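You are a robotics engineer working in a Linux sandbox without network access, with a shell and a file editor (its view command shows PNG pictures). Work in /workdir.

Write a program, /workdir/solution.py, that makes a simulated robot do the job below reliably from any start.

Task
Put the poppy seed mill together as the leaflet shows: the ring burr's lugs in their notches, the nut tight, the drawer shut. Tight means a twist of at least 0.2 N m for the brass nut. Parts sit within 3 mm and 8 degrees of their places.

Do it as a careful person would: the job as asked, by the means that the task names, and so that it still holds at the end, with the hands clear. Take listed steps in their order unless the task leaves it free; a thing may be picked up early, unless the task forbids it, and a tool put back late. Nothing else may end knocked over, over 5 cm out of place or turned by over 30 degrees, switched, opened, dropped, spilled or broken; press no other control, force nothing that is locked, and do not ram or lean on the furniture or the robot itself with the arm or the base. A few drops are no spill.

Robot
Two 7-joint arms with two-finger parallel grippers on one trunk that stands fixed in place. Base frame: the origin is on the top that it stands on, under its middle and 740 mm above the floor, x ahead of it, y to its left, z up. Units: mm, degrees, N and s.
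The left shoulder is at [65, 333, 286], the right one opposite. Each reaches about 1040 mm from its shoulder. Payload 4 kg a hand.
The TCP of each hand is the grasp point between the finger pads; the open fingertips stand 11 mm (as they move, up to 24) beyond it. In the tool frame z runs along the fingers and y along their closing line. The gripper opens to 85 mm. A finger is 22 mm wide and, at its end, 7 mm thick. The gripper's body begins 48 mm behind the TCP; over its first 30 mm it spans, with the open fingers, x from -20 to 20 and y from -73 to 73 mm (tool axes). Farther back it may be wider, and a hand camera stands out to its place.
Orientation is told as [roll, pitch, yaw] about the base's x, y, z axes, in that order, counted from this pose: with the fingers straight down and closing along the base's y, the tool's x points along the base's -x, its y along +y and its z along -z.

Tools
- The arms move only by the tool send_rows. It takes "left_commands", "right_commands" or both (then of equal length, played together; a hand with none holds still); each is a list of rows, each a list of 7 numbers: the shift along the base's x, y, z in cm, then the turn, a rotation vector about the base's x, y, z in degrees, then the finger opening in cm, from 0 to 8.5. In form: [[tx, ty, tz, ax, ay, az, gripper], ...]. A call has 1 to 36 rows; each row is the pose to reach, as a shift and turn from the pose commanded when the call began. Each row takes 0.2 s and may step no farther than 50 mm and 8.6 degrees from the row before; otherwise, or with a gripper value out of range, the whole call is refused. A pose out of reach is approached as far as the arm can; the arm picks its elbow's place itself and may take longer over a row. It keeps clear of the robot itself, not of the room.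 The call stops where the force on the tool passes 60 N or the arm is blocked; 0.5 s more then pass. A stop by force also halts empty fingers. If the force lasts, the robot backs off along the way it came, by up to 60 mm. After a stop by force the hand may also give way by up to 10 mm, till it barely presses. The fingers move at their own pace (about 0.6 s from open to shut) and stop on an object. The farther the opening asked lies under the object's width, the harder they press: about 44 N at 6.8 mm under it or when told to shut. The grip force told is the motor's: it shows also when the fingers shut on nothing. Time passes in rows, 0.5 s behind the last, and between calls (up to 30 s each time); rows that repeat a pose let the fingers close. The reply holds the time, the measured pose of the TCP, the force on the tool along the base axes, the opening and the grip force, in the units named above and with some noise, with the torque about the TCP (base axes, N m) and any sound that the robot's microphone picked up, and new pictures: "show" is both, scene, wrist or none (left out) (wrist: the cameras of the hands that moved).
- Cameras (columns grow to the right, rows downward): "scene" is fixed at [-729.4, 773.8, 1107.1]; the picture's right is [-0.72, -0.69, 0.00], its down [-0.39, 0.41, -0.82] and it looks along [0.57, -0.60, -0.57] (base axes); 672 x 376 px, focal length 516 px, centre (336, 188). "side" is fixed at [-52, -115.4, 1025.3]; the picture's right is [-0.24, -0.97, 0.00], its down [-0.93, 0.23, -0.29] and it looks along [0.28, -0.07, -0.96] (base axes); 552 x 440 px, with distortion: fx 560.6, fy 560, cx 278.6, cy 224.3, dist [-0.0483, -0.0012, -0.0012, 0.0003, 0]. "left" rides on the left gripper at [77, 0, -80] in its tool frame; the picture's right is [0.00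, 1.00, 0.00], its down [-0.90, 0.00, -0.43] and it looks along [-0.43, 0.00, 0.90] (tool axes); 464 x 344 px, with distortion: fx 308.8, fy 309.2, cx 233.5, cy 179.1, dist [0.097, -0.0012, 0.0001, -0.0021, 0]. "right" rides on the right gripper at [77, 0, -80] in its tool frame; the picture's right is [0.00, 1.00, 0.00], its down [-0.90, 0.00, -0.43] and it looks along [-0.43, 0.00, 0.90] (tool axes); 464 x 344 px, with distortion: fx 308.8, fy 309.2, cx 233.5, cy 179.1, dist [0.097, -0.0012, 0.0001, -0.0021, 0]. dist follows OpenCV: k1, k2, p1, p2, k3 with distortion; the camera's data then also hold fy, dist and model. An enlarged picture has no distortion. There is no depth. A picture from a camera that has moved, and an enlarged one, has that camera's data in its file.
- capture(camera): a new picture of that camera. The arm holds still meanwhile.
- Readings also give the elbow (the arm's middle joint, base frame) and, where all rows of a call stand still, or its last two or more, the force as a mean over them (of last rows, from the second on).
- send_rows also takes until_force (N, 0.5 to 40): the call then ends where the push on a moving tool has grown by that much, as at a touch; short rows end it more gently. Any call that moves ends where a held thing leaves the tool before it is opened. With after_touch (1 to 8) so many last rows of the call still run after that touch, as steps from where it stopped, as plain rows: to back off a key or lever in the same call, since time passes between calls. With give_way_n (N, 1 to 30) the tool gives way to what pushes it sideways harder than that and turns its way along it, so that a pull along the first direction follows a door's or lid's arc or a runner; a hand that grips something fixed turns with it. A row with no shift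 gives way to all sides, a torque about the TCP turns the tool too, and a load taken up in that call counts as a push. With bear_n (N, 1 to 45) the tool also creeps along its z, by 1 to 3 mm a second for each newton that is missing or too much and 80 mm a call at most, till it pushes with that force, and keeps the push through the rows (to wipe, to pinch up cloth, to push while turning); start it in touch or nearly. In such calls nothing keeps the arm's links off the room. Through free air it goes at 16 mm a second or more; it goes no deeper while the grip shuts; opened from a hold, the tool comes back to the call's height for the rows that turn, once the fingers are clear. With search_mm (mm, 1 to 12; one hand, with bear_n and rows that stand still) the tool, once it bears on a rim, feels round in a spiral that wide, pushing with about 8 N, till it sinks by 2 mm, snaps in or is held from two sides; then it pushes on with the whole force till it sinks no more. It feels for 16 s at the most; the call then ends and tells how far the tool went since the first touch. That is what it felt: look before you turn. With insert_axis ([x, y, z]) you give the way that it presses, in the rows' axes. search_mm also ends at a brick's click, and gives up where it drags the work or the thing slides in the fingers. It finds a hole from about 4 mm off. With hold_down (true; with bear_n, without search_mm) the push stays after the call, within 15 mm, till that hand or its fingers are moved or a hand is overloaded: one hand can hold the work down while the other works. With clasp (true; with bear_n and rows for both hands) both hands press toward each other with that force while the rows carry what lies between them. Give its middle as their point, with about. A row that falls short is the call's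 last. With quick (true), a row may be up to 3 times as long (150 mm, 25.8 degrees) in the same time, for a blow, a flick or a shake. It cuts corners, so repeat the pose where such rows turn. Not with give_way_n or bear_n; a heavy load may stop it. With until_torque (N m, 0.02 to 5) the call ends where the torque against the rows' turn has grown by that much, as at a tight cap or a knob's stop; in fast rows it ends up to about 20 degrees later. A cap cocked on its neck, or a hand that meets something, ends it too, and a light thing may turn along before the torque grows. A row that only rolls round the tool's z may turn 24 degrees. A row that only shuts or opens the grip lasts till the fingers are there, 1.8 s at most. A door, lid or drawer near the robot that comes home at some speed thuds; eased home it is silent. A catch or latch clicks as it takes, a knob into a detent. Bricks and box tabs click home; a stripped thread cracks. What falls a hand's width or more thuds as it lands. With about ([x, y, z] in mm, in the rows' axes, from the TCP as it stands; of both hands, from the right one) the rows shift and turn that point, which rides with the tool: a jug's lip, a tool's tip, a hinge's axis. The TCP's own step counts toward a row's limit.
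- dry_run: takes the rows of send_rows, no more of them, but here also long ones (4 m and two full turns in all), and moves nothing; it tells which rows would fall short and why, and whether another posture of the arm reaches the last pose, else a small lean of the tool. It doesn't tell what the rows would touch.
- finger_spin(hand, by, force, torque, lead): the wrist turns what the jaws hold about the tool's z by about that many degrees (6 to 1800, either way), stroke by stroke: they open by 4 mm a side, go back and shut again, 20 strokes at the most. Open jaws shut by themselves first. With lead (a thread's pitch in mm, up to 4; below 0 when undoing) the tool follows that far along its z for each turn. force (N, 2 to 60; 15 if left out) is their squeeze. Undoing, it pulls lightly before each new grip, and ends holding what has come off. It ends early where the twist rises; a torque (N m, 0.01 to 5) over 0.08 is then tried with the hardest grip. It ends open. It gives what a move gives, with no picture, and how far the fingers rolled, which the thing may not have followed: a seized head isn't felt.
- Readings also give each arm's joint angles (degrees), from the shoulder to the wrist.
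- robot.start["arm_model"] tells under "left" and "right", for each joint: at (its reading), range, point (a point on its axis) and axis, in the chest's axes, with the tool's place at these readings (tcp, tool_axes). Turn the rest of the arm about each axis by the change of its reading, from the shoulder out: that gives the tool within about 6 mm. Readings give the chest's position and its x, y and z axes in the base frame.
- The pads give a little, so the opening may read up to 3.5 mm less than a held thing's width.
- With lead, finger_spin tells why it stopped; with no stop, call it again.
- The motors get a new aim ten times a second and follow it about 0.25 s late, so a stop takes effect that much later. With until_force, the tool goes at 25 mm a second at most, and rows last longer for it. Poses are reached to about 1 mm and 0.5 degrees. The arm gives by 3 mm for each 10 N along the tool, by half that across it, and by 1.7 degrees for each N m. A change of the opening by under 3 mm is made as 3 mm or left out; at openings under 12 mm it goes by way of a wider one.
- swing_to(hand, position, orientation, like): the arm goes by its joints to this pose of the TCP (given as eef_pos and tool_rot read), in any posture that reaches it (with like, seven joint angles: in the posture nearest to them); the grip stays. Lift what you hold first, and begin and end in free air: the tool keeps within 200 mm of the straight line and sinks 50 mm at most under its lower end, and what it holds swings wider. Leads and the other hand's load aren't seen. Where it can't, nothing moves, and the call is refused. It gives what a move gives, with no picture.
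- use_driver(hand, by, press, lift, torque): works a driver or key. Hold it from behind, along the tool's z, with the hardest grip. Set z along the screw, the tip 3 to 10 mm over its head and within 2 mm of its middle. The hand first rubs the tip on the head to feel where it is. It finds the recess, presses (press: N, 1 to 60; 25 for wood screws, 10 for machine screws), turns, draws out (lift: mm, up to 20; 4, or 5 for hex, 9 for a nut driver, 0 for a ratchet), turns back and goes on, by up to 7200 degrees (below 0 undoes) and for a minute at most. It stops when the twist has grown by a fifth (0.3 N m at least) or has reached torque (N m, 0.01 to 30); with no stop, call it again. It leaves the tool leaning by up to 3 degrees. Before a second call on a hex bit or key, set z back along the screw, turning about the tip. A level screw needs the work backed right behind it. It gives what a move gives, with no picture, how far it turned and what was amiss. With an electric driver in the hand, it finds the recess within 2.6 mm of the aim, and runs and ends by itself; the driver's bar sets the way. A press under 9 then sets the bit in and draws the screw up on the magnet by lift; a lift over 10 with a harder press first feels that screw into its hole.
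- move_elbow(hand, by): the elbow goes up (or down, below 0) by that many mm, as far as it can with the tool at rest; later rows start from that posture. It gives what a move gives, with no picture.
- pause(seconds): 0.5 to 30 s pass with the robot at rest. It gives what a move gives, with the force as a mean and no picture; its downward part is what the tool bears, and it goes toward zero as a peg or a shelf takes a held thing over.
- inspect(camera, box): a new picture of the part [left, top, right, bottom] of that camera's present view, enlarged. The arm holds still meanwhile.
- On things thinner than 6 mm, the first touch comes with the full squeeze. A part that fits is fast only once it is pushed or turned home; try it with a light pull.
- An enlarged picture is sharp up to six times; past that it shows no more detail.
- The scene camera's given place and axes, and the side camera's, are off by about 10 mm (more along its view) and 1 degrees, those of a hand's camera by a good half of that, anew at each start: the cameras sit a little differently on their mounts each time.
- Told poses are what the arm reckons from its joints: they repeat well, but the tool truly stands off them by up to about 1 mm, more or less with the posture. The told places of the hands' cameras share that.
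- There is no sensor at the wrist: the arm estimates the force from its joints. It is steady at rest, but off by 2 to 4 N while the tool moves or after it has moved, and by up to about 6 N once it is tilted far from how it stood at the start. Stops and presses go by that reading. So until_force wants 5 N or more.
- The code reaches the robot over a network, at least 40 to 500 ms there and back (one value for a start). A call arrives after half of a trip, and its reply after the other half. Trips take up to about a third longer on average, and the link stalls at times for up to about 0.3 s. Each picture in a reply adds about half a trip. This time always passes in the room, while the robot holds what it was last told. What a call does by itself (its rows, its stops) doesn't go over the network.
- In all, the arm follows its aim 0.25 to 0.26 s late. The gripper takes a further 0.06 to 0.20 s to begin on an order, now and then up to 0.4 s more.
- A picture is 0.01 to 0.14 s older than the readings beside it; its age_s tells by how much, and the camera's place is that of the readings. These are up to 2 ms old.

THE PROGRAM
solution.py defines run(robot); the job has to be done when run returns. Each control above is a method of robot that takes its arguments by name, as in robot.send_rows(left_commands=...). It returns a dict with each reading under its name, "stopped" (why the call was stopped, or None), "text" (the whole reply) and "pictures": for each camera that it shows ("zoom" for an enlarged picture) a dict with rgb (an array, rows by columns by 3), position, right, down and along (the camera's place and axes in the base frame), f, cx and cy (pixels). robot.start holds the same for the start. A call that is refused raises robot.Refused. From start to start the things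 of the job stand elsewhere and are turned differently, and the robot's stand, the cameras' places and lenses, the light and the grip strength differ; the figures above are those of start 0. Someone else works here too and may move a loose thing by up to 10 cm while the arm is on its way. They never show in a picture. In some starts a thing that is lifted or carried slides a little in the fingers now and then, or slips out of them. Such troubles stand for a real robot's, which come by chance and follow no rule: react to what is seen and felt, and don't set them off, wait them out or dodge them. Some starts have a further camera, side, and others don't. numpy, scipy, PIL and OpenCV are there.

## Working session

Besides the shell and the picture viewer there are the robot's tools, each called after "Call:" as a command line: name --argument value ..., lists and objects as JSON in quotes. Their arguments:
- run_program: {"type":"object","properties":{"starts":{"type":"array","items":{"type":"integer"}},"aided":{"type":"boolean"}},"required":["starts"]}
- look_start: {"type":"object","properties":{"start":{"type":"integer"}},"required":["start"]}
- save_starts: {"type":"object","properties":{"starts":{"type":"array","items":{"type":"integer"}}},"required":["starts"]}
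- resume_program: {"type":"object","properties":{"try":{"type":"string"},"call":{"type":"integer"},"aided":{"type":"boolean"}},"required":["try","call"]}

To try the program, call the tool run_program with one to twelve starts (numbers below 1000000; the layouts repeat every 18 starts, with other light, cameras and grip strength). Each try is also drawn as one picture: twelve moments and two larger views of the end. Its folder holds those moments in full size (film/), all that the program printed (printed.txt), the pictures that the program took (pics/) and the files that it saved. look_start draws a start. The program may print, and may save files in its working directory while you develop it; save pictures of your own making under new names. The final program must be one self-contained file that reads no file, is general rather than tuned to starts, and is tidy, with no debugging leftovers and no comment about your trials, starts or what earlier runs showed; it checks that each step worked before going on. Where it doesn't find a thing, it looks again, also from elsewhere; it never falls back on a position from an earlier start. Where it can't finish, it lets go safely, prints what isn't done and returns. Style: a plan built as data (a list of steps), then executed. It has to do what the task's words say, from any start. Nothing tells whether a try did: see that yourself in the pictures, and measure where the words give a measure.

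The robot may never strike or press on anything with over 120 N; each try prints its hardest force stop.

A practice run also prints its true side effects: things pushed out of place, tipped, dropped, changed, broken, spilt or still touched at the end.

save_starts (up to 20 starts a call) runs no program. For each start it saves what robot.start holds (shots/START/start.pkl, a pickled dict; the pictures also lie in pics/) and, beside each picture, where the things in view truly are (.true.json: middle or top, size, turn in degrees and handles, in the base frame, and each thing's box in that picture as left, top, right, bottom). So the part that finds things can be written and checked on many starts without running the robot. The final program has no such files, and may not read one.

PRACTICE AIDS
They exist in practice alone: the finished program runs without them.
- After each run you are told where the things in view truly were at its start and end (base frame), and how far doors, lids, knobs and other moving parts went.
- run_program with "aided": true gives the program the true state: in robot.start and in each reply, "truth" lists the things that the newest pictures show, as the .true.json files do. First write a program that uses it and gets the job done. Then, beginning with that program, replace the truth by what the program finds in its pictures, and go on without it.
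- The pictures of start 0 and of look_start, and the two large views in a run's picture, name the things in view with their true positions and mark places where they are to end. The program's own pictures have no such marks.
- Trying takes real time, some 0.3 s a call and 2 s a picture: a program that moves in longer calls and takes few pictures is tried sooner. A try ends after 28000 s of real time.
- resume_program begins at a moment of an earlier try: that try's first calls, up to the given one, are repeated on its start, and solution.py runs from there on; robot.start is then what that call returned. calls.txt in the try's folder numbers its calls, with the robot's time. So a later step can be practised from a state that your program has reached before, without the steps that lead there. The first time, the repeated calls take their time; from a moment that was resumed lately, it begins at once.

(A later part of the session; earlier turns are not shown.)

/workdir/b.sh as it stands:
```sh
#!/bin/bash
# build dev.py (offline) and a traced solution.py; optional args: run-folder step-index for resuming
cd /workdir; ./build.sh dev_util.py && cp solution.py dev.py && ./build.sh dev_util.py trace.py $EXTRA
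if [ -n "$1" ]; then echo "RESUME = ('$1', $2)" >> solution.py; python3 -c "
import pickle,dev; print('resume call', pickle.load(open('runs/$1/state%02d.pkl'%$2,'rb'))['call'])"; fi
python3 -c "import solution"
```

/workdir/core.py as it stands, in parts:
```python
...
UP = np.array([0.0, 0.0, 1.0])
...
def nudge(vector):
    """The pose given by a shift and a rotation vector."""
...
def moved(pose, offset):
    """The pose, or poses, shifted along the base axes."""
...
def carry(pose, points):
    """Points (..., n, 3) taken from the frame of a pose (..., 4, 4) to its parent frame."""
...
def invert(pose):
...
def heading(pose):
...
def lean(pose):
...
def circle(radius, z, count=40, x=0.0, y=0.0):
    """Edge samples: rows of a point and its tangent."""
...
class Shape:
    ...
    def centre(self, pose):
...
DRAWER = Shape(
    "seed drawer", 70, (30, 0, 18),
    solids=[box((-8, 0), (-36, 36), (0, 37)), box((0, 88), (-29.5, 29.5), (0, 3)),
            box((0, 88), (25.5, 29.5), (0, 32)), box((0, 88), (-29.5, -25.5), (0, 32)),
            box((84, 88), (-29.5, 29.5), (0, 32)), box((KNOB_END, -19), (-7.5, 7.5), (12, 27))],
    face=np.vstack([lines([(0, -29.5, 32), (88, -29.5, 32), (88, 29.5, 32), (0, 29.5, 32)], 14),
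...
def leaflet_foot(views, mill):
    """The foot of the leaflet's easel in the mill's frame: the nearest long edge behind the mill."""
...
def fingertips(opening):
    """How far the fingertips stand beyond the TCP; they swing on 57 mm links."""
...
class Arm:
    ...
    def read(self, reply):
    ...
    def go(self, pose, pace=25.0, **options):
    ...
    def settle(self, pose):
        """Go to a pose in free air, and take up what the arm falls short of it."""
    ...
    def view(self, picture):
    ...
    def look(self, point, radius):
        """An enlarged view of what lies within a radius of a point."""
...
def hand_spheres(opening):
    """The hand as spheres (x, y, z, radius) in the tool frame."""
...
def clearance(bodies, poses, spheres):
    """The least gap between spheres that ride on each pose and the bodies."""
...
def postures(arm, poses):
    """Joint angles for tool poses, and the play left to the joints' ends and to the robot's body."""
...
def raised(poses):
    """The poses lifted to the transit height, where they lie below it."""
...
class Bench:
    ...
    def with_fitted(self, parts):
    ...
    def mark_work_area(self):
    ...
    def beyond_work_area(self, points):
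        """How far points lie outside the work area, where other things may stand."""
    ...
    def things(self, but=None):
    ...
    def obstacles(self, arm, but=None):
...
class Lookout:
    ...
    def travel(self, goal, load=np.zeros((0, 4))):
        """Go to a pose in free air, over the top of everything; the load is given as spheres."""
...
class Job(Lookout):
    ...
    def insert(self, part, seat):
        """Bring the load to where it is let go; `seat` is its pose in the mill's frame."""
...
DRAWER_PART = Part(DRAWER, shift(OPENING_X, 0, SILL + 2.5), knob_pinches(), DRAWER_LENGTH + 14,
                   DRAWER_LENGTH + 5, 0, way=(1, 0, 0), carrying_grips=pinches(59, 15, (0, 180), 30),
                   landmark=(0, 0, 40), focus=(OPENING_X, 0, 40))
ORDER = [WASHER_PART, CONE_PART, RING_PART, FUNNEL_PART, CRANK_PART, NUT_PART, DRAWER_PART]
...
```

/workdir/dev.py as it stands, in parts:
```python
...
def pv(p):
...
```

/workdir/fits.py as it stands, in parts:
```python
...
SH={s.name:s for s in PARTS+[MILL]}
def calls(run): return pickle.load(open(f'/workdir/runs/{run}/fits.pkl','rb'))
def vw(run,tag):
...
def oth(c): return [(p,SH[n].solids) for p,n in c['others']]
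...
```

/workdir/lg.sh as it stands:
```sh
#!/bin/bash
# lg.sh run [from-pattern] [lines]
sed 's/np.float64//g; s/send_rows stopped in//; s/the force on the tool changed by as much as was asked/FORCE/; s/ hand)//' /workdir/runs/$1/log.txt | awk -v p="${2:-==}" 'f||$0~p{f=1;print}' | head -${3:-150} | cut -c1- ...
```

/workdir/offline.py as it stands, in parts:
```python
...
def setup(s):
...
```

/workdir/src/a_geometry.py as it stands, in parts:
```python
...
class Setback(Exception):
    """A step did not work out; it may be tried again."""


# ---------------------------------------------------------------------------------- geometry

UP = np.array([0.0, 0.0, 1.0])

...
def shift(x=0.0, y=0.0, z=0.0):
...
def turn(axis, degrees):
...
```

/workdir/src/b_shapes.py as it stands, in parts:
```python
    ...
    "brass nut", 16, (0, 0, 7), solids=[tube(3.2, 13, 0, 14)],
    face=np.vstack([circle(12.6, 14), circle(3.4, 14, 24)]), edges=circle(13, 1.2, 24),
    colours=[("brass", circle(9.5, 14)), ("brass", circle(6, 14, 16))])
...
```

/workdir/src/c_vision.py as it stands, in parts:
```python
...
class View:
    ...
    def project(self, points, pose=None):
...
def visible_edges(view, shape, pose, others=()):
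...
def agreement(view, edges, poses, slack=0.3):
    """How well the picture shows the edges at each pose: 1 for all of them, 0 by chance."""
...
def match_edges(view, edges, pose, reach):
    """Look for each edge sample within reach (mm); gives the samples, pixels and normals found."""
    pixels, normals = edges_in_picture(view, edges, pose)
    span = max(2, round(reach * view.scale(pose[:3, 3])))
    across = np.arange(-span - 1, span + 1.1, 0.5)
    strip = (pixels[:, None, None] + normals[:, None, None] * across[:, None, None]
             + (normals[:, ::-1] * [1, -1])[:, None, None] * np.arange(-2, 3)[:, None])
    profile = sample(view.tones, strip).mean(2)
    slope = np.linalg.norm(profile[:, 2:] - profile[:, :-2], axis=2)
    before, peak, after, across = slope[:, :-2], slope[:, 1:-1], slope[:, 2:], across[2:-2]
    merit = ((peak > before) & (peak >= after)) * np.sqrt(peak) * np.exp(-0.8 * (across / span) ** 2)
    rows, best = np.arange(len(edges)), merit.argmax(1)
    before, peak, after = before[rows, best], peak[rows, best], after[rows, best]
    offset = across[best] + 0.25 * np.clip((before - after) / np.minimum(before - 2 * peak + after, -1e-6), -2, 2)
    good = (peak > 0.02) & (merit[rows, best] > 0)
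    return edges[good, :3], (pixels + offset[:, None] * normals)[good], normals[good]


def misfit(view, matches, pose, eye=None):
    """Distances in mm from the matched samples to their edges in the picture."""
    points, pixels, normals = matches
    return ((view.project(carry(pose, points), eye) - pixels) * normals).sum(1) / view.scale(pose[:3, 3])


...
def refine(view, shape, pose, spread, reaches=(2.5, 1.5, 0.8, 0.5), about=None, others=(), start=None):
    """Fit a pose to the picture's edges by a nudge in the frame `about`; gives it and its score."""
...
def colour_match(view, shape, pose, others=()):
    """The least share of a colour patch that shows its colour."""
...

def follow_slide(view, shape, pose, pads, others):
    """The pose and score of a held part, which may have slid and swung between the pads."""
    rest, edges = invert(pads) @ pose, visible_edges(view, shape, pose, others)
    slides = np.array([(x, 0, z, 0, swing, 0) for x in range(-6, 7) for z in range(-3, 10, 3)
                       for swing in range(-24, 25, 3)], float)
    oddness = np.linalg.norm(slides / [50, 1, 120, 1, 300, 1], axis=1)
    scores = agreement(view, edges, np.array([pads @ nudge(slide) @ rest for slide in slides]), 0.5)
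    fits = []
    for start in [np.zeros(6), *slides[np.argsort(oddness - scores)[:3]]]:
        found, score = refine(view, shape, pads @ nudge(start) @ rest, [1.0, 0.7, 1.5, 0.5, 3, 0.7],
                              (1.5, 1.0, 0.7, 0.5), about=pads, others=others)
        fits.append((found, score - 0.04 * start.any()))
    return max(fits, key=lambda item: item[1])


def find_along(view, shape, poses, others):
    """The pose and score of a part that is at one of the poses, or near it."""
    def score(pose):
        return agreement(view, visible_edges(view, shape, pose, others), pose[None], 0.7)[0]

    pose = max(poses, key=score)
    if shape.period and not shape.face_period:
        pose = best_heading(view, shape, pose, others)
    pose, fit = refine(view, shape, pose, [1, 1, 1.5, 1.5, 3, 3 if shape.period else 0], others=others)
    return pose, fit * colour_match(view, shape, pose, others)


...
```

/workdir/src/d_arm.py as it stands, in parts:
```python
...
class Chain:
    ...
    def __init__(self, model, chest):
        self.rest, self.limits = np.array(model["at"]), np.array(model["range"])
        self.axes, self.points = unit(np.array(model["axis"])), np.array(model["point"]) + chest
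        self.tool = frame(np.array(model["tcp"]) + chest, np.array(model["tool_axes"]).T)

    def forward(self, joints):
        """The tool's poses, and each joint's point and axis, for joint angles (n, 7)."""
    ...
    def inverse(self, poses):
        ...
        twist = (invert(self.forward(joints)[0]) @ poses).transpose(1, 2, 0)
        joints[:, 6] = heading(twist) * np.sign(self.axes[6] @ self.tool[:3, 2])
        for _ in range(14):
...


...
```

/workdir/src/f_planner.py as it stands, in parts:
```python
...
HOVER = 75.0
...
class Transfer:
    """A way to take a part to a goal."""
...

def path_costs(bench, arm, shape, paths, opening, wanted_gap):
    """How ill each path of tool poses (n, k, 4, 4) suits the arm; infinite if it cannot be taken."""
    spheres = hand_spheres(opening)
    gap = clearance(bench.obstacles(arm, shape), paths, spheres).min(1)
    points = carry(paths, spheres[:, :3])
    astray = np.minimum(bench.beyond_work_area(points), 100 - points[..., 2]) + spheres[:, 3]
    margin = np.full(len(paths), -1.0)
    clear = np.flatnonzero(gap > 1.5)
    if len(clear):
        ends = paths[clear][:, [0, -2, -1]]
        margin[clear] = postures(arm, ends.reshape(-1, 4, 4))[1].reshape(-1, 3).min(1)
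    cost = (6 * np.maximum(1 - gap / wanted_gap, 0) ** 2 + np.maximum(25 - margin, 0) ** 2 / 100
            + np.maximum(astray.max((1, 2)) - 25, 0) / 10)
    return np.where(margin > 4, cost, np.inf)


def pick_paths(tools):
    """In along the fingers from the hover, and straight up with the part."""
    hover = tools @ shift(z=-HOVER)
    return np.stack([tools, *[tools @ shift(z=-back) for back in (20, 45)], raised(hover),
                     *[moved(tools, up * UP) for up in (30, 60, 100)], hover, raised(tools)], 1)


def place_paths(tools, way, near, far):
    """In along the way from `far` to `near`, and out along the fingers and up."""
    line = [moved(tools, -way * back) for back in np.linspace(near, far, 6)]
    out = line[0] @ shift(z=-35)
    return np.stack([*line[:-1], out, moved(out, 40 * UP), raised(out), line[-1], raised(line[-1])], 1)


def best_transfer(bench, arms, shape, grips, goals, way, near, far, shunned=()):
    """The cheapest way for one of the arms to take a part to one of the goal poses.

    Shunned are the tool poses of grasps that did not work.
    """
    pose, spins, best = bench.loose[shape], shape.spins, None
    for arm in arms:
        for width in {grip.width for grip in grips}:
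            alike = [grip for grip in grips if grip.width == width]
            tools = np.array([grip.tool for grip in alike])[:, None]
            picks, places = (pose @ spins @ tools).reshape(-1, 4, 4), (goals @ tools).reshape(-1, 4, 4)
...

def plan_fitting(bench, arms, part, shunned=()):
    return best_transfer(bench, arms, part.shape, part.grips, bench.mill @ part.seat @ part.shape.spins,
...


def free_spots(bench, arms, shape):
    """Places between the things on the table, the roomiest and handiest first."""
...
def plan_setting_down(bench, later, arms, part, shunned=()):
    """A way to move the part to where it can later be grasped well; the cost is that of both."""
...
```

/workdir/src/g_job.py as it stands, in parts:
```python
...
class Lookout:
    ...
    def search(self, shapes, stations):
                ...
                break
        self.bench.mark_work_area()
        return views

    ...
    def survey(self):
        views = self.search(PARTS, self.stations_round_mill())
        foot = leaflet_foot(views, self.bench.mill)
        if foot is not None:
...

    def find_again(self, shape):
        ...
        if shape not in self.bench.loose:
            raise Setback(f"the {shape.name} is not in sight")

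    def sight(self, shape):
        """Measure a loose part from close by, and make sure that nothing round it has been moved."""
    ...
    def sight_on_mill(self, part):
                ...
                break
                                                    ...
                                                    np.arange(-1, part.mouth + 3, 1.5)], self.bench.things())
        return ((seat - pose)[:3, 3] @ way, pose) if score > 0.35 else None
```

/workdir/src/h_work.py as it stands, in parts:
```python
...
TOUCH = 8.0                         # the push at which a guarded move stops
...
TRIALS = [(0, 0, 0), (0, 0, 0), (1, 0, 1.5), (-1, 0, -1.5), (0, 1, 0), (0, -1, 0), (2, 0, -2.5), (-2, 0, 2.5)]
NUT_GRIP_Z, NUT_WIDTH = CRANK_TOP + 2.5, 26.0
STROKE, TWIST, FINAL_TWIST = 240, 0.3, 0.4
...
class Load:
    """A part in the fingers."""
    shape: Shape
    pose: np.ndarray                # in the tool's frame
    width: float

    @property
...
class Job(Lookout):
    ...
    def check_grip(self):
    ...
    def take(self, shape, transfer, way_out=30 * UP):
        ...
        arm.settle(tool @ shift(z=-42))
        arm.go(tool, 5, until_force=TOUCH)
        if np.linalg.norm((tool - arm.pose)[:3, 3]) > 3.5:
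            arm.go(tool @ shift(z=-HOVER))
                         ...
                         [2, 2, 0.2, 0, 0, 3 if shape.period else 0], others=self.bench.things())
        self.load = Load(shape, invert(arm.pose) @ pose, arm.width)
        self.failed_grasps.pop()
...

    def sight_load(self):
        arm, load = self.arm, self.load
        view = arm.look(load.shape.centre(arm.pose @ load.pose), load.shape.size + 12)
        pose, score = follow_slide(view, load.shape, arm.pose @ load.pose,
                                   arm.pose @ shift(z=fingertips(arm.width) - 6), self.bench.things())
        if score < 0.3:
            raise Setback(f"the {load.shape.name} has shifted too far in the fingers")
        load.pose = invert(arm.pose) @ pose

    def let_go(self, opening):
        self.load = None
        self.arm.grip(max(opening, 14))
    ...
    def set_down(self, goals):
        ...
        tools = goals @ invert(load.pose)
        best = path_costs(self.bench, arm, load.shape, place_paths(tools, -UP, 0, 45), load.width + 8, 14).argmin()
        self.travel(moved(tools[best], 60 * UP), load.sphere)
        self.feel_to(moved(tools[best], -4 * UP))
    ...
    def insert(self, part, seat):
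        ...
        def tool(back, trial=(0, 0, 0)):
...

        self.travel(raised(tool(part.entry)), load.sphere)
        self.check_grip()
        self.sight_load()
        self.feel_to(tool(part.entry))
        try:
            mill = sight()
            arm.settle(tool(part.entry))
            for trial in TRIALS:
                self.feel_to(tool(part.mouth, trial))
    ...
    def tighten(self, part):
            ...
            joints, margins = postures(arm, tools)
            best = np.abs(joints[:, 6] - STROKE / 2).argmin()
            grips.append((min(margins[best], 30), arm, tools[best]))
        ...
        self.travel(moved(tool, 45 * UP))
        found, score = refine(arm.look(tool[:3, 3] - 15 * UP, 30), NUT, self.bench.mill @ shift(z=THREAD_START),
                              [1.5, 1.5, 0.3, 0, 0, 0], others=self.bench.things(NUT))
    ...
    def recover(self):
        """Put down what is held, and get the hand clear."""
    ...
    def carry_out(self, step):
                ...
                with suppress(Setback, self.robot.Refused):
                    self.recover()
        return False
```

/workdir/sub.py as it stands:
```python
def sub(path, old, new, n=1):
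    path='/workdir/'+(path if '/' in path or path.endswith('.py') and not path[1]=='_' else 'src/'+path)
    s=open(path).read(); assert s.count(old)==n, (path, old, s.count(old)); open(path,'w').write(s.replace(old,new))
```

View /workdir/v/a.png

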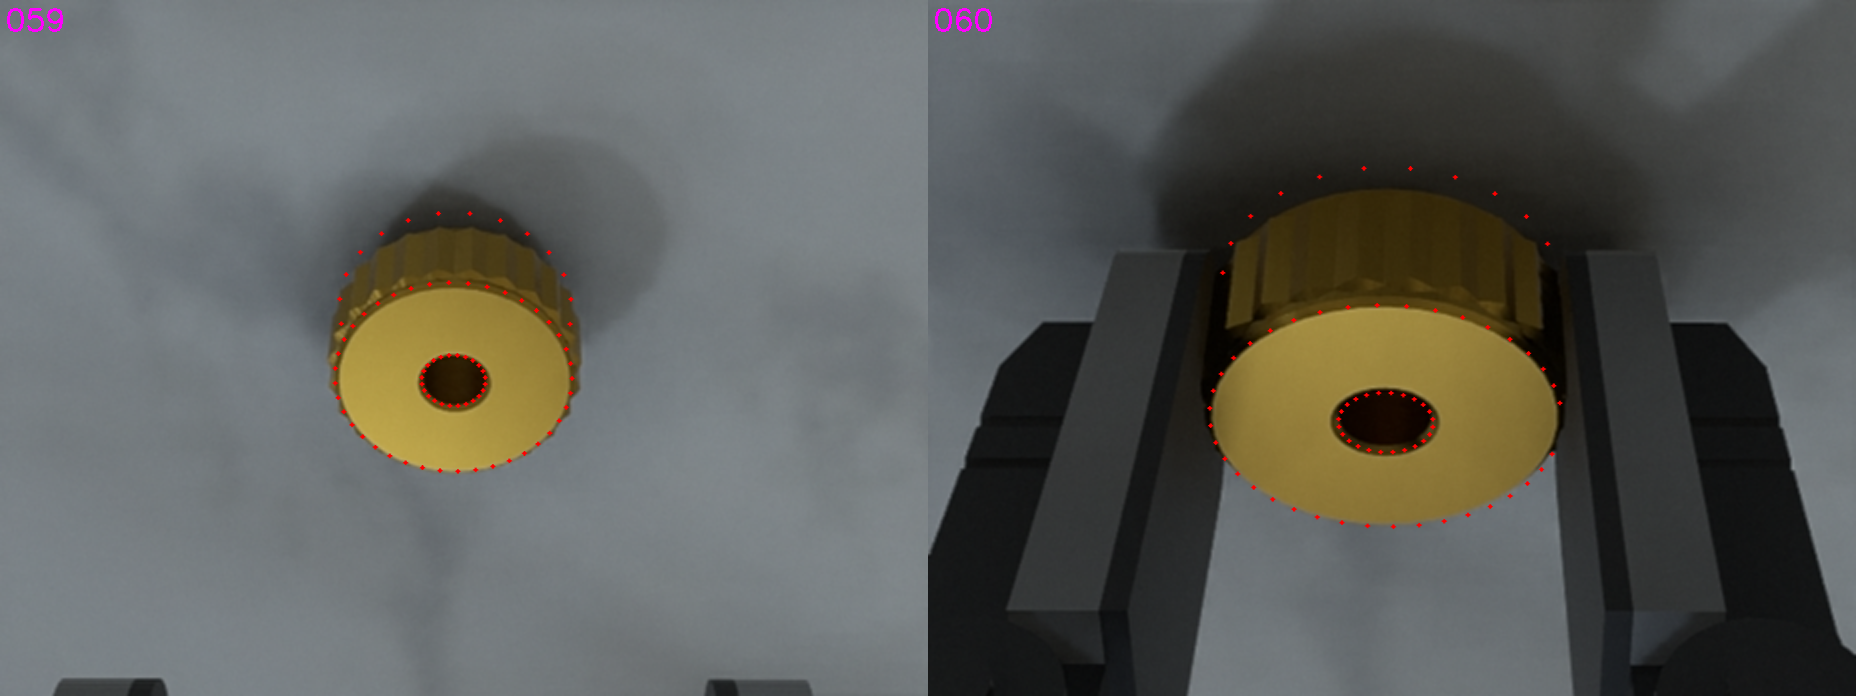

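```bash
cd /workdir && python3 - <<'EOF'
from sub import sub
sub('b_shapes.py','face=np.vstack([circle(12.6, 14), circle(3.4, 14, 24)]), edges=circle(13, 1.2, 24),','face=np.vstack([circle(12.3, 14), circle(3.7, 14, 24)]), edges=circle(13.2, 4, 24),')
sub('c_vision.py','''    return edges[good, :3], (pixels + offset[:, None] * normals)[good], normals[good]''','''    return edges[good], (pixels + offset[:, None] * normals)[good], normals[good]''')
sub('c_vision.py','''    points, pixels, normals = matches
    return ((view.project(carry(pose, points), eye) - pixels)''','''    edges, pixels, normals = matches
    return ((view.project(carry(pose, edges[:, :3]), eye) - pixels)''')
s=open('src/c_vision.py').read()
a=s.index('def follow_slide'); b=s.index('def find_along')
s=s[:a]+'''def as_seen(view, shape, pose, others):
    """The shape with just the edges that this view shows, each exactly where it shows it."""
    matches = match_edges(view, visible_edges(view, shape, pose, others), pose, 0.6)
    edges, _, normals = matches
    across = normals @ (invert(pose) @ view.pose)[:3, :2].T
    edges[:, :3] -= misfit(view, matches, pose)[:, None] * across
    return replace(shape, face=edges, edges=edges[:0], flanks=[])


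def follow_slide(view, shape, pose, pads, others):
    """The pose and score of a held part, which may have slid and swung between the pads."""
    rest, edges = invert(pads) @ pose, visible_edges(view, shape, pose, others)
    slides = np.array([(x, 0, z, 0, swing, 0) for x in range(-6, 7) for z in range(-3, 10, 3)
                       for swing in range(-24, 25, 3)], float)
    oddness = np.linalg.norm(slides / [50, 1, 120, 1, 300, 1], axis=1)
    scores = agreement(view, edges, np.array([pads @ nudge(slide) @ rest for slide in slides]), 0.5)
    fits = []
    for start in [np.zeros(6), *slides[np.argsort(oddness - scores)[:3]]]:
        found, score = refine(view, shape, pads @ nudge(start) @ rest, [0.7, 0.5, 1.0, 0.3, 2, 0.3],
                              (1.2, 0.8, 0.5, 0.4), about=pads, others=others)
        fits.append((found, score - 0.04 * start.any()))
    return max(fits, key=lambda item: item[1])


'''+s[b:]
open('src/c_vision.py','w').write(s)
EOF
./b.sh; cat > /tmp/a.py <<'EOF'
import sys; sys.path.insert(0,'/workdir')
from fits import *
run='024_start7'; C=calls(run)
for ref in (15,24,33,42,51,60):
    c=[c for c in C if c['view'][:3]=='%03d'%(ref-1)][0]; sh=SH[c['shape']]; v=vw(run,'%03d'%ref)
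    p,s=refine(v,sh,c['result'][0],[2,2,0.2,0,0,3 if sh.period else 0],others=oth(c))
    seen=as_seen(v,sh,p,oth(c)); held=invert(v.fingers[0][0])@p
    print(sh.name,round(s,2),len(seen.face),np.round(pv(invert(c['result'][0])@p),1))
    for k in (1,2,4):
        c2=[c for c in C if c['view'][:3]=='%03d'%(ref+k)][0]; v2=vw(run,c2['view']); pads=c2['args'][1]; e=v2.fingers[0][0]@held
        for shp in (seen,sh):
            r,s=follow_slide(v2,shp,e,pads,oth(c2)); print('   ',np.round(pv(invert(pads)@r@invert(e)@pads),1).tolist(),round(s,2),end='')
        print()
print()
for c in C:
    if c['fn']=='find_along':
        v=vw(run,c['view']); sh=SH[c['shape']]; p=c['result'][0]
        if c['view']>'067': break
        face=replace(sh,edges=sh.edges[:0],flanks=[])
        print(c['view'],sh.name,'all %.2f face %.2f'%tuple(agreement(v,visible_edges(v,x,p,oth(c)),p[None])[0] for x in (sh,face)),[(col,round(colour_match(v,replace(sh,colours=[(col,pt)]),p,oth(c)),2)) for col,pt in sh.colours])
EOF
python3 /tmp/a.py | sed 's/np.float64//g'
```

```text
thrust washer 0.83 66 [-0.6  0.6 -0.   0.   0.   0. ]
    [0.2, -0.4, 0.1, 0.0, -0.2, 0.0] 0.78    [0.2, -0.4, 0.1, 0.0, -0.7, 0.0] 0.78
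    [0.2, -0.7, 0.0, -0.0, -0.3, 0.0] 0.74    [0.2, -0.7, 0.0, 0.0, -0.7, 0.0] 0.76
    [0.2, -0.7, 0.0, 0.0, -0.1, 0.0] 0.8    [0.3, -0.6, 0.1, 0.0, -0.6, 0.0] 0.8
cone burr 0.85 78 [ 0.5 -0.1  0.   0.   0.   0. ]
    [-0.1, 0.1, -0.0, 0.0, 0.1, -0.0] 0.89    [-0.1, 0.1, -0.2, 0.0, 0.3, -0.0] 0.85
    [-0.2, 0.2, -0.1, 0.0, 0.0, -0.0] 0.88    [-0.1, 0.2, -0.3, 0.0, 0.1, -0.0] 0.86
    [-0.0, 0.1, -0.2, 0.0, 0.1, -0.0] 0.91    [0.0, 0.2, -0.3, 0.0, -0.0, -0.0] 0.89
ring burr 0.77 115 [-0.3 -0.   0.1  0.   0.   1.1]
    [0.3, 0.1, 0.0, -0.0, -0.0, 0.0] 0.85    [1.0, -0.1, -0.3, -0.0, -0.8, -0.0] 0.78
    [0.2, -0.0, -0.1, -0.0, 0.1, 0.1] 0.87    [0.4, -0.1, -0.3, 0.0, -0.1, -0.0] 0.83
    [0.1, -0.0, 0.4, -0.0, 0.4, 0.1] 0.88    [0.4, -0.1, -0.2, 0.1, 0.2, -0.0] 0.85
brass funnel 0.93 128 [-0.4 -0.4  0.   0.   0.   0. ]
    [-0.5, 0.6, 0.2, 0.1, 0.1, -0.1] 0.85    [-0.3, 0.3, -0.2, 0.1, 0.5, 0.0] 0.88
    [-0.2, 0.3, 0.4, 0.2, 0.0, 0.0] 0.9    [-0.3, 0.3, 0.4, 0.2, 0.3, 0.0] 0.88
    [-0.6, 0.4, 0.4, 0.1, 0.6, -0.0] 0.88    [-0.1, 0.1, -0.0, 0.1, 0.6, 0.0] 0.87
crank 0.91 74 [ 0.4  0.  -0.   0.   0.   0. ]
    [0.2, -0.3, 0.4, -0.0, -0.4, 0.0] 0.91    [0.3, -0.3, 0.3, -0.0, -0.2, 0.0] 0.9
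    [-0.1, -0.3, -0.2, -0.0, -0.0, 0.1] 0.95    [-0.1, -0.3, -0.2, 0.0, 0.2, 0.1] 0.94
    [-0.1, 0.1, -0.2, -0.0, -0.4, 0.0] 0.97    [-0.1, 0.1, -0.0, 0.0, -0.2, 0.0] 0.96
brass nut 0.97 74 [-0.2 -0.2  0.   0.   0.   0. ]
    [0.3, -0.1, 0.6, -0.0, 0.2, -0.0] 0.91    [0.5, -0.1, 0.4, 0.0, 0.2, -0.0] 0.92
    [-1.0, -0.0, 2.8, -0.0, -2.3, 0.0] 0.83    [0.6, 0.0, 0.7, -0.0, -0.8, 0.0] 0.84
    [0.7, -0.2, 0.8, -0.0, 0.1, -0.0] 0.89    [0.7, -0.0, 0.8, 0.0, 0.0, -0.0] 0.91

021_l thrust washer all 0.87 face 0.89 [('white', (1.0)), ('table', (0.48))]
030_l cone burr all 0.82 face 0.85 [('steel', (1.0)), ('dim', (0.5)), ('dark', 0.0)]
039_l ring burr all 0.94 face 0.95 [('steel', (1.0))]
048_l brass funnel all 0.96 face 0.99 [('brass', (1.0)), ('brass', (1.0))]
057_l crank all 0.93 face 0.97 [('green', (1.0)), ('steel', (1.0)), ('wood', (0.5))]
066_l brass nut all 0.21 face 0.08 [('brass', (0.4)), ('brass', (0.19))]
```

```bash
cd /workdir && python3 - <<'EOF'
from sub import sub
s=open('src/c_vision.py').read()
a=s.index('def as_seen'); b=s.index('def find_along')
s=s[:a]+'''def follow_slide(view, shape, pose, pads, others):
    """The pose and score of a held part, which may have swung or crept between the pads."""
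    rest, swings = invert(pads) @ pose, np.arange(-20, 20.1, 1.0)
    poses = np.array([pads @ turn("y", swing) @ rest for swing in swings])
    scores = agreement(view, visible_edges(view, shape, pose, others), poses, 0.8)
    return refine(view, shape, poses[(scores - np.abs(swings) / 50).argmax()], [1, 1, 0, 0.3, 1.5, 0.5],
                  (2.0, 1.2, 0.8, 0.5), about=pads, others=others)


'''+s[b:]
s=s.replace("    return pose, fit * colour_match(view, shape, pose, others)","    return pose, fit * colour_match(view, replace(shape, colours=shape.colours[:1]), pose, others)")
open('src/c_vision.py','w').write(s)
sub('g_job.py','if score > 0.35 else None','if score > 0.5 else None')
sub('g_job.py','raise Setback(f"the {shape.name} is not in sight")','raise DeadEnd(f"the {shape.name} is not in sight")')
sub('a_geometry.py','''it may be tried again."""
''','''it may be tried again."""


class DeadEnd(Setback):
    """A step did not work out, and trying again would not help."""
''')
sub('h_work.py','''                    self.recover()
''','''                    self.recover()
                if isinstance(setback, DeadEnd):
                    break
''')
sub('h_work.py','CRANK_TOP + 2.5, 26.0','CRANK_TOP + 3.5, 26.0')
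sub('h_work.py','''    pose: np.ndarray                # in the tool's frame
    width: float
''','''    grasped: np.ndarray             # its pose in the tool's frame when it was grasped
    pose: np.ndarray                # the same as last seen
    width: float
''')
sub('h_work.py','Load(shape, invert(arm.pose) @ pose, arm.width)','Load(shape, invert(arm.pose) @ pose, invert(arm.pose) @ pose, arm.width)')
s=open('src/h_work.py').read()
a=s.index('    def sight_load'); b=s.index('    def let_go')
s=s[:a]+'''    def sight_load(self):
        """Measure the part in the fingers. One view cannot tell a long slide well enough."""
        arm, load = self.arm, self.load
        grasped, pads = arm.pose @ load.grasped, arm.pose @ shift(z=fingertips(arm.width) - 6)
        view = arm.look(load.shape.centre(grasped), load.shape.size + 12)
        pose, score = follow_slide(view, load.shape, grasped, pads, self.bench.things())
        if score < 0.55 or np.linalg.norm((pose @ invert(grasped) @ pads - pads)[:3, 3]) > 2.2:
            raise Setback(f"the {load.shape.name} has slid in the fingers")
        load.pose = invert(arm.pose) @ pose

'''+s[b:]
s=s.replace('''            mill = sight()
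            arm.settle(tool(part.entry))
''','''            arm.settle(tool(part.entry))
''')
a=s.index("        found, score = refine(arm.look(tool[:3, 3] - 15"); b=s.index("        arm.go(tool, 5, until_force=TOUCH)\n        turned")
s=s[:a]+s[b:]
open('src/h_work.py','w').write(s)
EOF
./b.sh 024_start7 10
```

```text
resume call 218
```

Call:
resume_program --try "024_start7" --call 218 --aided true

```text
start 7: the program ran to its end; ended at 966 s after 282 calls; force stops 0; side effects: none; picture: runs/025_start7/film.png
truly, at the start (base frame, mm): thrust washer middle [223.0, -205.0, 4.0], turned -66.0 degrees; cone burr middle [311.0, -215.0, 13.0], turned -96.0 degrees; ring burr middle [401.0, -306.0, 17.0], turned -49.0 degrees; brass funnel middle [392.0, 66.0, 20.0], turned -69.0 degrees; crank middle [227.0, -286.0, 21.0], turned -109.0 degrees; seed drawer middle [207.0, -33.0, 19.0], turned 138.0 degrees; brass nut middle [142.0, -211.0, 7.0], turned -143.0 degrees; leaflet middle [625.0, -125.0, 133.0], turned -91.0 degrees; sugar snowman middle [410.0, 175.0, 24.0], turned -90.0 degrees; gingerbread tree middle [502.0, 265.0, 50.0], turned -90.0 degrees
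truly, at the end (base frame, mm): thrust washer middle [420.0, -145.0, 62.0], turned -147.0 degrees; cone burr middle [420.0, -145.0, 79.0], turned -98.0 degrees; ring burr middle [420.0, -144.0, 75.0], turned -92.0 degrees; brass funnel middle [421.0, -145.0, 102.0], turned 110.0 degrees; crank middle [419.0, -183.0, 148.0], turned -92.0 degrees; seed drawer middle [207.0, 56.0, 19.0], turned -161.0 degrees; brass nut middle [420.0, -145.0, 147.0], turned -15.0 degrees; iced cake board middle [370.0, 465.0, 11.0], turned -90.0 degrees
#360 t712 screw the nut tight: the nut is not down
#465 t907 slide the drawer in and shut it: the left arm was stopped: stopped (left hand): the held thing left the tool; the commanded pose is now the measured one
#479 t939 slide the drawer in and shut it: the right arm cannot reach that far
#482 t943 slide the drawer in and shut it: the right arm cannot reach that far
#485 t947 slide the drawer in and shut it: the right arm cannot reach that far
#488 t950 slide the drawer in and shut it: the right arm cannot reach that far
#491 t955 slide the drawer in and shut it: the right arm cannot reach that far
#494 t959 slide the drawer in and shut it: the right arm cannot reach that far
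#497 t963 slide the drawer in and shut it: the right arm cannot reach that far
#499 t965 Not done: slide the drawer in and shut it.
```

```bash
cd /workdir; ./lg.sh 025_start7 == 110 | cut -c1-150
```

```text
== #219 t458 put the nut on the thread cpu 1
take #219 t458 brass nut left cost 1.5 lean 12
  detect 000_l seed drawer None
  detect 000_l brass nut ([141.2, -210.8, 0.0, 0.0], (0.97))
  detect 001_l brass nut ([141.3, -210.7, 0.0, 0.0], (0.98))
  taken #231 t479 w 26.8 22.8 in hand [-0.3, 0.1, 0.1, 0.5, -0.1, 0.1]
  slide 003_l brass nut [0.3, -0.2, 0.0, 0.0, -0.6, -0.0] 0.94 w 26.8
  feel #235 t496 left [-0.1, -0.2, 0.2] part [0.2, 0.1, 163.8, -0.1, -0.2, -0.3] F [0.7, 0.7, 1.5]
  feel #239 t499 left [-0.3, 0.0, -0.4] part [0.4, -0.1, 158.4, -0.2, -0.2, -0.2] F [-0.6, 0.3, 1.4]
  slide 004_l brass nut [0.6, -0.3, -0.0, 0.0, 0.6, -0.0] 0.9 w 26.8
  mill 005_l [0.2, -0.2, -0.0, 0.0, 0.0, -0.0]
  feel #245 t503 left [-0.7, 0.1, -2.8] part [0.9, -0.3, 145.8, 0.1, -0.1, 0.3] F [-0.2, 2.2, 6.4]
  mill 006_l [0.3, -0.3, 0.0, 0.0, 0.0, 0.0]
  along 006_l brass nut [0.3, -0.2, 146.8, -0.1, 0.8, 0.0] 0.85
== #250 t520 screw the nut tight cpu 9
    #259 send_rows left hand out of reach, approached as far as the arm can: row 13 (row 13: joint 7 at its end (1 is at the shoulder); short by 0.0 m
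  roll #259 t547 58 False T [0.16, 0.34, -0.01] F [3.5, 2.6, 1.3] w 26.8 [420.1, -144.3, 167.5] J [-108.8, 175.2]
    #266 send_rows left hand out of reach, approached as far as the arm can: row 13 (row 13: joint 7 at its end (1 is at the shoulder); short by 0.0 m
  roll #266 t557 89 False T [0.34, 0.01, 0.17] F [2.3, 1.5, 1.5] w 26.5 [420.0, -143.6, 166.7] J [-105.0, 175.6]
    #273 send_rows left hand out of reach, approached as far as the arm can: row 13 (row 13: joint 7 at its end (1 is at the shoulder); short by 0.0 m
  roll #273 t568 80 False T [0.11, 0.05, 0.03] F [1.0, 0.0, 3.2] w 26.5 [420.1, -144.7, 168.2] J [-102.4, 175.1]
    #280 send_rows left hand out of reach, approached as far as the arm can: row 13 (row 13: joint 7 at its end (1 is at the shoulder); short by 0.0 m
  roll #280 t578 78 False T [0.11, 0.01, 0.0] F [1.8, 2.2, 2.2] w 26.8 [419.9, -143.6, 167.3] J [-107.1, 175.5]
    #287 send_rows left hand out of reach, approached as far as the arm can: row 13 (row 13: joint 7 at its end (1 is at the shoulder); short by 0.0 m
  roll #287 t588 81 False T [0.07, 0.22, -0.04] F [-0.1, 0.2, 3.7] w 26.8 [420.0, -144.4, 167.3] J [-102.1, 175.4]
    #294 send_rows left hand out of reach, approached as far as the arm can: row 13 (row 13: joint 7 at its end (1 is at the shoulder); short by 0.0 m
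  roll #294 t599 78 False T [-0.18, 0.08, 0.07] F [2.9, 3.4, 0.5] w 26.5 [420.1, -144.3, 167.1] J [-105.2, 175.2]
    #301 send_rows left hand out of reach, approached as far as the arm can: row 13 (row 13: joint 7 at its end (1 is at the shoulder); short by 0.0 m
  roll #301 t610 80 False T [-0.19, 0.27, 0.02] F [0.2, 5.3, 1.8] w 26.5 [420.0, -143.4, 167.7] J [-105.0, 175.5]
    #308 send_rows left hand out of reach, approached as far as the arm can: row 13 (row 13: joint 7 at its end (1 is at the shoulder); short by 0.0 m
  roll #308 t622 80 False T [-0.24, 0.21, 0.04] F [3.0, 2.6, 2.9] w 26.8 [420.1, -144.5, 166.9] J [-107.4, 175.3]
    #315 send_rows left hand out of reach, approached as far as the arm can: row 13 (row 13: joint 7 at its end (1 is at the shoulder); short by 0.0 m
  roll #315 t633 82 False T [0.09, 0.33, 0.02] F [4.0, 2.0, 2.4] w 26.8 [420.0, -144.2, 167.0] J [-107.4, 175.4]
    #320 send_rows left hand out of reach, approached as far as the arm can: row 13 (row 13: joint 7 at its end (1 is at the shoulder); short by 0.0 m
  roll #320 t642 81 False T [-0.13, 0.3, 0.03] F [4.4, 2.3, 0.6] w 26.5 [420.1, -143.9, 166.9] J [-102.6, 175.6]
    #325  row 12 (left: the torque grew by the amount asked; the commanded pose is now the measured one
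  roll #325 t651 77 True T [-0.18, 0.16, -0.03] F [1.7, 2.3, 2.7] w 26.5 [419.9, -144.1, 167.2] J [-60.8, 174.3]
  roll #332 t661 51 False T [-0.27, 0.28, -0.08] F [2.3, 4.2, 2.2] w 25.9 [420.1, -144.7, 166.6] J [-10.7, 171.7]
    #339 send_rows left hand out of reach, approached as far as the arm can: row 13 (row 13: joint 7 at its end (1 is at the shoulder); short by 0.0 m
  roll #339 t671 47 False T [-0.16, 0.2, 0.0] F [2.2, 2.1, 2.3] w 26.5 [420.0, -144.0, 167.3] J [-106.4, 175.2]
    #346 send_rows left hand out of reach, approached as far as the arm can: row 13 (row 13: joint 7 at its end (1 is at the shoulder); short by 0.0 m
  roll #346 t682 89 False T [-0.08, 0.13, -0.18] F [2.4, 2.9, 1.9] w 26.5 [420.2, -144.5, 167.6] J [-102.7, 175.4]
    #353 send_rows left hand out of reach, approached as far as the arm can: row 13 (row 13: joint 7 at its end (1 is at the shoulder); short by 0.0 m
  roll #353 t692 79 False T [-0.12, 0.24, -0.07] F [-0.2, 5.4, 1.4] w 26.8 [420.1, -143.3, 167.5] J [-101.8, 175.4]
  mill 007_l [0.1, -0.1, -0.1, 0.0, 0.0, 0.0]
  along 007_l brass nut [0.3, -0.1, 142.8, -0.8, 0.4, 0.0] 0.82
!! #360 t712 screw the nut tight: the nut is not down
    #371 send_rows left hand out of reach, approached as far as the arm can: row 13 (row 13: joint 7 at its end (1 is at the shoulder); short by 0.0 m
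  roll #371 t740 57 False T [-0.3, 0.04, 0.01] F [0.9, 4.2, 2.6] w 26.8 [420.1, -144.1, 167.1] J [-103.1, 174.8]
    #378 send_rows left hand out of reach, approached as far as the arm can: row 13 (row 13: joint 7 at its end (1 is at the shoulder); short by 0.0 m
  roll #378 t754 86 False T [0.07, 0.1, 0.16] F [2.7, 2.7, 1.8] w 25.9 [420.0, -143.8, 167.7] J [-105.2, 175.4]
    #385 send_rows left hand out of reach, approached as far as the arm can: row 13 (row 13: joint 7 at its end (1 is at the shoulder); short by 0.0 m
  roll #385 t764 80 False T [-0.03, 0.41, 0.08] F [3.7, 2.2, 4.0] w 26.5 [420.0, -143.3, 167.6] J [-102.3, 175.0]
    #391 send_rows left hand out of reach, approached as far as the arm can: row 13 (row 13: joint 7 at its end (1 is at the shoulder); short by 0.0 m
  roll #391 t773 78 False T [0.21, 0.15, -0.02] F [-1.7, 2.7, 2.7] w 26.8 [420.1, -143.8, 167.7] J [-105.4, 175.3]
    #398 send_rows left hand out of reach, approached as far as the arm can: row 13 (row 13: joint 7 at its end (1 is at the shoulder); short by 0.0 m
  roll #398 t784 80 False T [0.1, -0.15, 0.0] F [2.3, 2.4, 1.5] w 26.8 [419.9, -143.5, 167.2] J [-106.7, 175.5]
    #405 send_rows left hand out of reach, approached as far as the arm can: row 13 (row 13: joint 7 at its end (1 is at the shoulder); short by 1.0 m
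  roll #405 t795 81 False T [-0.16, 0.1, 0.06] F [0.4, 1.6, 3.2] w 26.8 [420.0, -143.7, 167.2] J [-108.9, 175.0]
    #412 send_rows left hand out of reach, approached as far as the arm can: row 13 (row 13: joint 7 at its end (1 is at the shoulder); short by 0.0 m
  roll #412 t805 82 False T [0.05, 0.17, -0.08] F [0.2, 1.6, 2.1] w 25.9 [420.1, -144.4, 167.6] J [-104.8, 175.4]
    #419  row 12 (left: the torque grew by the amount asked; the commanded pose is now the measured one
  roll #419 t817 79 True T [-0.11, 0.31, -0.15] F [2.0, 1.8, 2.0] w 25.9 [419.9, -144.4, 167.5] J [-85.7, 175.0]
  roll #426 t828 53 False T [0.01, 0.29, 0.03] F [1.4, 0.4, 3.3] w 26.8 [419.9, -144.6, 168.2] J [-35.1, 160.1]
    #433 send_rows left hand out of reach, approached as far as the arm can: row 13 (row 13: joint 7 at its end (1 is at the shoulder); short by 0.0 m
  roll #433 t839 53 False T [-0.1, 0.43, -0.01] F [1.7, 0.9, 4.8] w 26.5 [419.9, -144.3, 167.8] J [-102.7, 174.8]
    #440  row 4 (left: the torque grew by the amount asked; the commanded pose is now the measured one
  roll #440 t848 14 True T [-0.07, 0.29, -0.04] F [0.8, 0.4, 2.0] w 26.5 [419.4, -144.6, 168.1] J [-65.1, 101.5]
    #447  row 3 (left: the torque grew by the amount asked; the commanded pose is now the measured one
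  roll #447 t855 11 True T [0.07, 0.23, 0.07] F [0.7, -0.1, 1.4] w 26.5 [419.5, -144.7, 167.7] J [-55.4, 102.9]
  mill 008_l [0.1, -0.4, -0.0, 0.0, 0.0, 0.0]
  along 008_l brass nut [0.2, -0.6, 140.3, -0.7, 0.7, 0.0] 0.83
== #453 t872 slide the drawer in and shut it cpu 11
take #453 t872 seed drawer left cost 0.4 lean 21
  detect 009_l seed drawer ([226.6, -10.3, 0.0, -132.1], (0.81))
  detect 010_l seed drawer ([226.5, -10.3, 0.0, -132.0], (0.81))
  taken #463 t899 w 18.0 22.5 in hand [-0.1, -0.5, -0.3, -0.3, 0.1, -0.0]
    #465 swing_to heard: thud | stopped (left: the held thing left the tool; the commanded pose is now the measured one
!! #465 t907 slide the drawer in and shut it: the left arm was stopped: stopped (left: the held thing left the tool; the commanded pose is now the mea
  mill 012_l [0.4, -0.9, 0.1, 0.0, 0.0, -0.0]
  along 012_l seed drawer [-54.0, -0.8, 10.6, -0.0, -0.1, 0.1] 0.0
  detect 013_l seed drawer ([196.2, 84.9, -0.0, -71.4], (0.86))
take #476 t926 seed drawer right cost 14.6 lean 31
!! #479 t939 slide the drawer in and shut it: the right arm cannot reach that far
take #481 t941 seed drawer right cost 16.1 lean 31
!! #482 t943 slide the drawer in and shut it: the right arm cannot reach that far
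take #484 t945 seed drawer right cost 18.1 lean 31
!! #485 t947 slide the drawer in and shut it: the right arm cannot reach that far
take #487 t949 seed drawer right cost 20.1 lean 31
!! #488 t950 slide the drawer in and shut it: the right arm cannot reach that far
take #490 t953 seed drawer right cost 22.1 lean 31
!! #491 t955 slide the drawer in and shut it: the right arm cannot reach that far
take #493 t957 seed drawer right cost 24.1 lean 31
!! #494 t959 slide the drawer in and shut it: the right arm cannot reach that far
take #496 t961 seed drawer right cost 26.1 lean 31
!! #497 t963 slide the drawer in and shut it: the right arm cannot reach that far
!! #499 t965 Not done: slide the drawer in and shut it.
end #500 t966 cpu 22
```

```bash
cd /workdir && python3 - <<'EOF'
from sub import sub
sub('d_arm.py','''np.array(model["tool_axes"]).T)
''','''np.array(model["tool_axes"]).T)
        self.roll_sense = np.sign(self.axes[6] @ self.tool[:3, 2])
''')
sub('d_arm.py','heading(twist) * np.sign(self.axes[6] @ self.tool[:3, 2])','heading(twist) * self.roll_sense')
s=open('src/f_planner.py').read()
a=s.index('def path_costs'); b=s.index('def plan_fitting')
s=s[:a]+'''def path_costs(bench, arm, shape, paths, opening, wanted_gap):
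    """How ill each path of tool poses (n, k, 4, 4) suits the arm, and the wrist's roll on it.

    The cost is infinite if the path cannot be taken. Its last four poses span the arm's postures.
    """
    spheres = hand_spheres(opening)
    gap = clearance(bench.obstacles(arm, shape), paths, spheres).min(1)
    points = carry(paths, spheres[:, :3])
    astray = np.minimum(bench.beyond_work_area(points), 100 - points[..., 2]) + spheres[:, 3]
    margin, roll = np.full(len(paths), -1.0), np.zeros(len(paths))
    clear = np.flatnonzero(gap > 1.5)
    if len(clear):
        joints, margins = postures(arm, paths[clear, -4:].reshape(-1, 4, 4))
        margin[clear], roll[clear] = margins.reshape(-1, 4).min(1), joints[::4, 6]
    cost = (6 * np.maximum(1 - gap / wanted_gap, 0) ** 2 + np.maximum(25 - margin, 0) ** 2 / 100
            + np.maximum(astray.max((1, 2)) - 25, 0) / 10)
    return np.where(margin > 4, cost, np.inf), roll


def pick_paths(tools):
    """In along the fingers from the hover, and straight up with the part."""
    hover = tools @ shift(z=-HOVER)
    return np.stack([*[tools @ shift(z=-back) for back in (20, 45)],
                     *[moved(tools, up * UP) for up in (30, 60, 100)],
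                     tools, hover, raised(hover), raised(tools)], 1)


def place_paths(tools, way, near, far):
    """In along the way from `far` to `near`, and out along the fingers and up."""
    line = [moved(tools, -way * back) for back in np.linspace(near, far, 6)]
    out = line[0] @ shift(z=-35)
    return np.stack([*line[1:-1], out, moved(out, 40 * UP),
                     line[0], raised(out), line[-1], raised(line[-1])], 1)


def best_transfer(bench, arms, shape, grips, goals, way, near, far, shunned=()):
    """The cheapest way for one of the arms to take a part to one of the goal poses.

    Shunned are the tool poses of grasps that did not work.
    """
    pose, spins, best = bench.loose[shape], shape.spins, None
    for arm in arms:
        for grip in sorted(grips, key=lambda grip: grip.cost):
            cost = grip.cost + (0 if arm is arms[0] else 0.5)
            if best and cost >= best.cost:
                break
            picks = pose @ spins @ grip.tool
            taking, roll_from = path_costs(bench, arm, shape, pick_paths(picks), grip.opening, 14)
            if np.isinf(taking).all():
                continue
            for failed in shunned:
                apart = np.linalg.norm((picks - failed)[:, :3] / [0.7, 0.7, 0.7, 12], axis=(1, 2))
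                taking += 2 * np.exp(-apart ** 2)
            leaving, roll_to = path_costs(bench, arm, shape, place_paths(goals @ grip.tool, way, near, far),
                                          grip.width + 9, 4)
            costs = cost + taking[:, None] + leaving + np.abs(roll_from[:, None] - roll_to) / 300
            spin, goal = np.unravel_index(costs.argmin(), costs.shape)
            if costs.min() < (best.cost if best else np.inf):
                best = Transfer(costs.min(), arm, grip, spins[spin], goals[goal])
    return best


'''+s[b:]
open('src/f_planner.py','w').write(s)
sub('h_work.py','''        best = path_costs(self.bench, arm, load.shape, place_paths(tools, -UP, 0, 45), load.width + 8, 14).argmin()
''','''        costs, _ = path_costs(self.bench, arm, load.shape, place_paths(tools, -UP, 0, 45), load.width + 10, 14)
        best = costs.argmin()
''')
sub('h_work.py','np.abs(joints[:, 6] - STROKE / 2).argmin()','np.abs(joints[:, 6] * arm.chain.roll_sense + STROKE / 2).argmin()')
sub('h_work.py','''        self.travel(raised(tool(part.entry)), load.sphere)
        self.check_grip()
''','''        self.travel(raised(tool(part.entry)), load.sphere)
''')
EOF
./b.sh; cat > /tmp/a.py <<'EOF'
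import sys; sys.path.insert(0,'/workdir')
from offline import *
b,arms,T=setup(7); b=b.with_fitted(ORDER[:6]); b.loose[DRAWER]=shift(196.2,84.9)@turn('z',-71.4); b.mark_work_area()
d=lambda t: f'{t.arm.side[0]}{t.cost:.1f}/{180-lean(t.grip.tool):.0f} {pv(t.goal)}' if t else 'NONE'
t0=time.time(); print(d(plan_fitting(b,arms,DRAWER_PART)),time.time()-t0); print([pv(s)[:2] for s in free_spots(b,arms,DRAWER)]); print(d(plan_setting_down(b,b,arms,DRAWER_PART)),time.time()-t0)
EOF
python3 /tmp/a.py
```

```text
NONE 0.23630070686340332
[]
NONE 0.238739013671875
```

```bash
cd /workdir && python3 - <<'EOF'
from sub import sub
sub('g_job.py','''        self.bench.mark_work_area()
        return views''','''        return views''')
sub('g_job.py','''            self.bench.mark_work_area()
            raise Setback''','''            raise Setback''')
sub('g_job.py','''        foot = leaflet_foot(views''','''        self.bench.mark_work_area()
        foot = leaflet_foot(views''')
EOF
./b.sh; sed -i 's/; b.mark_work_area()//' /tmp/a.py; python3 /tmp/a.py;export OMP_NUM_THREADS=1; (python3 offline.py b 0 1 2 3 4 5 6 7 8 > /tmp/o1.txt 2>&1 & python3 offline.py b 9 10 11 12 13 14 15 16 17 > /tmp/o2.txt 2>&1; wait); cat /tmp/o1.txt /tmp/o2.txt
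```

```text
NONE 0.35149097442626953
[[220.0, -55.0], [220.0, -130.0], [220.0, -205.0], [295.0, -10.0]]
r4.2/12 [241.21, -33.79, 0.0, 0.0, 0.0, -135.0] 6.8898396492004395
0 wash l1.7/12 | cone l0.8/0 | ring l1.1/12 | funn r0.0/29 | cran l8.4/25 | nut l0.5/0 | draw NONE stage r12.8/31 16s
1 wash l2.7/12 | cone r0.9/12 | ring l1.4/12 | funn r0.0/29 | cran l0.6/0 | nut r7.4/25 | draw l0.9/21 5s
2 wash l0.6/0 | cone l0.5/0 | ring l1.4/12 | funn r0.0/29 | cran r1.0/0 | nut r0.1/0 | draw l1.6/21 4s
3 wash l7.5/35 | cone r0.7/0 | ring r0.7/12 | funn r0.0/29 | cran l2.8/0 | nut l1.3/12 | draw NONE stage r3.2/0 7s
4 wash l1.6/12 | cone l0.7/0 | ring l1.2/12 | funn r0.0/29 | cran l1.1/0 | nut l3.8/25 | draw NONE stage r10.8/12 14s
5 wash l0.5/0 | cone l1.1/12 | ring l3.8/25 | funn r0.0/29 | cran r0.7/0 | nut NONE stage NONE | draw r5.0/31 6s
6 wash r2.9/12 | cone r1.0/12 | ring r1.0/12 | funn r0.0/29 | cran l6.3/25 | nut NONE stage NONE | draw NONE stage NONE 14s
7 wash l0.5/0 | cone l0.5/0 | ring r1.1/12 | funn r0.0/29 | cran l0.5/0 | nut l2.0/12 | draw l1.9/21 3s
8 wash r0.6/0 | cone l0.5/0 | ring l4.4/25 | funn r0.1/29 | cran r0.1/0 | nut l1.2/12 | draw l2.1/21 4s
9 wash l1.3/12 | cone l3.9/25 | ring r0.7/12 | funn r0.1/29 | cran l1.0/0 | nut l1.2/12 | draw NONE stage l1.8/0 8s
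10 wash l3.4/25 | cone l1.2/12 | ring r1.2/12 | funn r0.0/29 | cran r8.6/25 | nut l3.9/25 | draw l0.9/21 6s
Traceback (most recent call last):
  File "/workdir/offline.py", line 22, in <module>
    b,arms,T=setup(s); out=[]; t0=time.time()
             ~~~~~^^^
  File "/workdir/offline.py", line 18, in setup
    l=T['leaflet']; b.easel=invert(b.mill)@shift(*l['centre'][:2])@turn('z',(l['yaw']+45)%90-45)@shift(-100)
      ~^^^^^^^^^^^
KeyError: 'leaflet'
```

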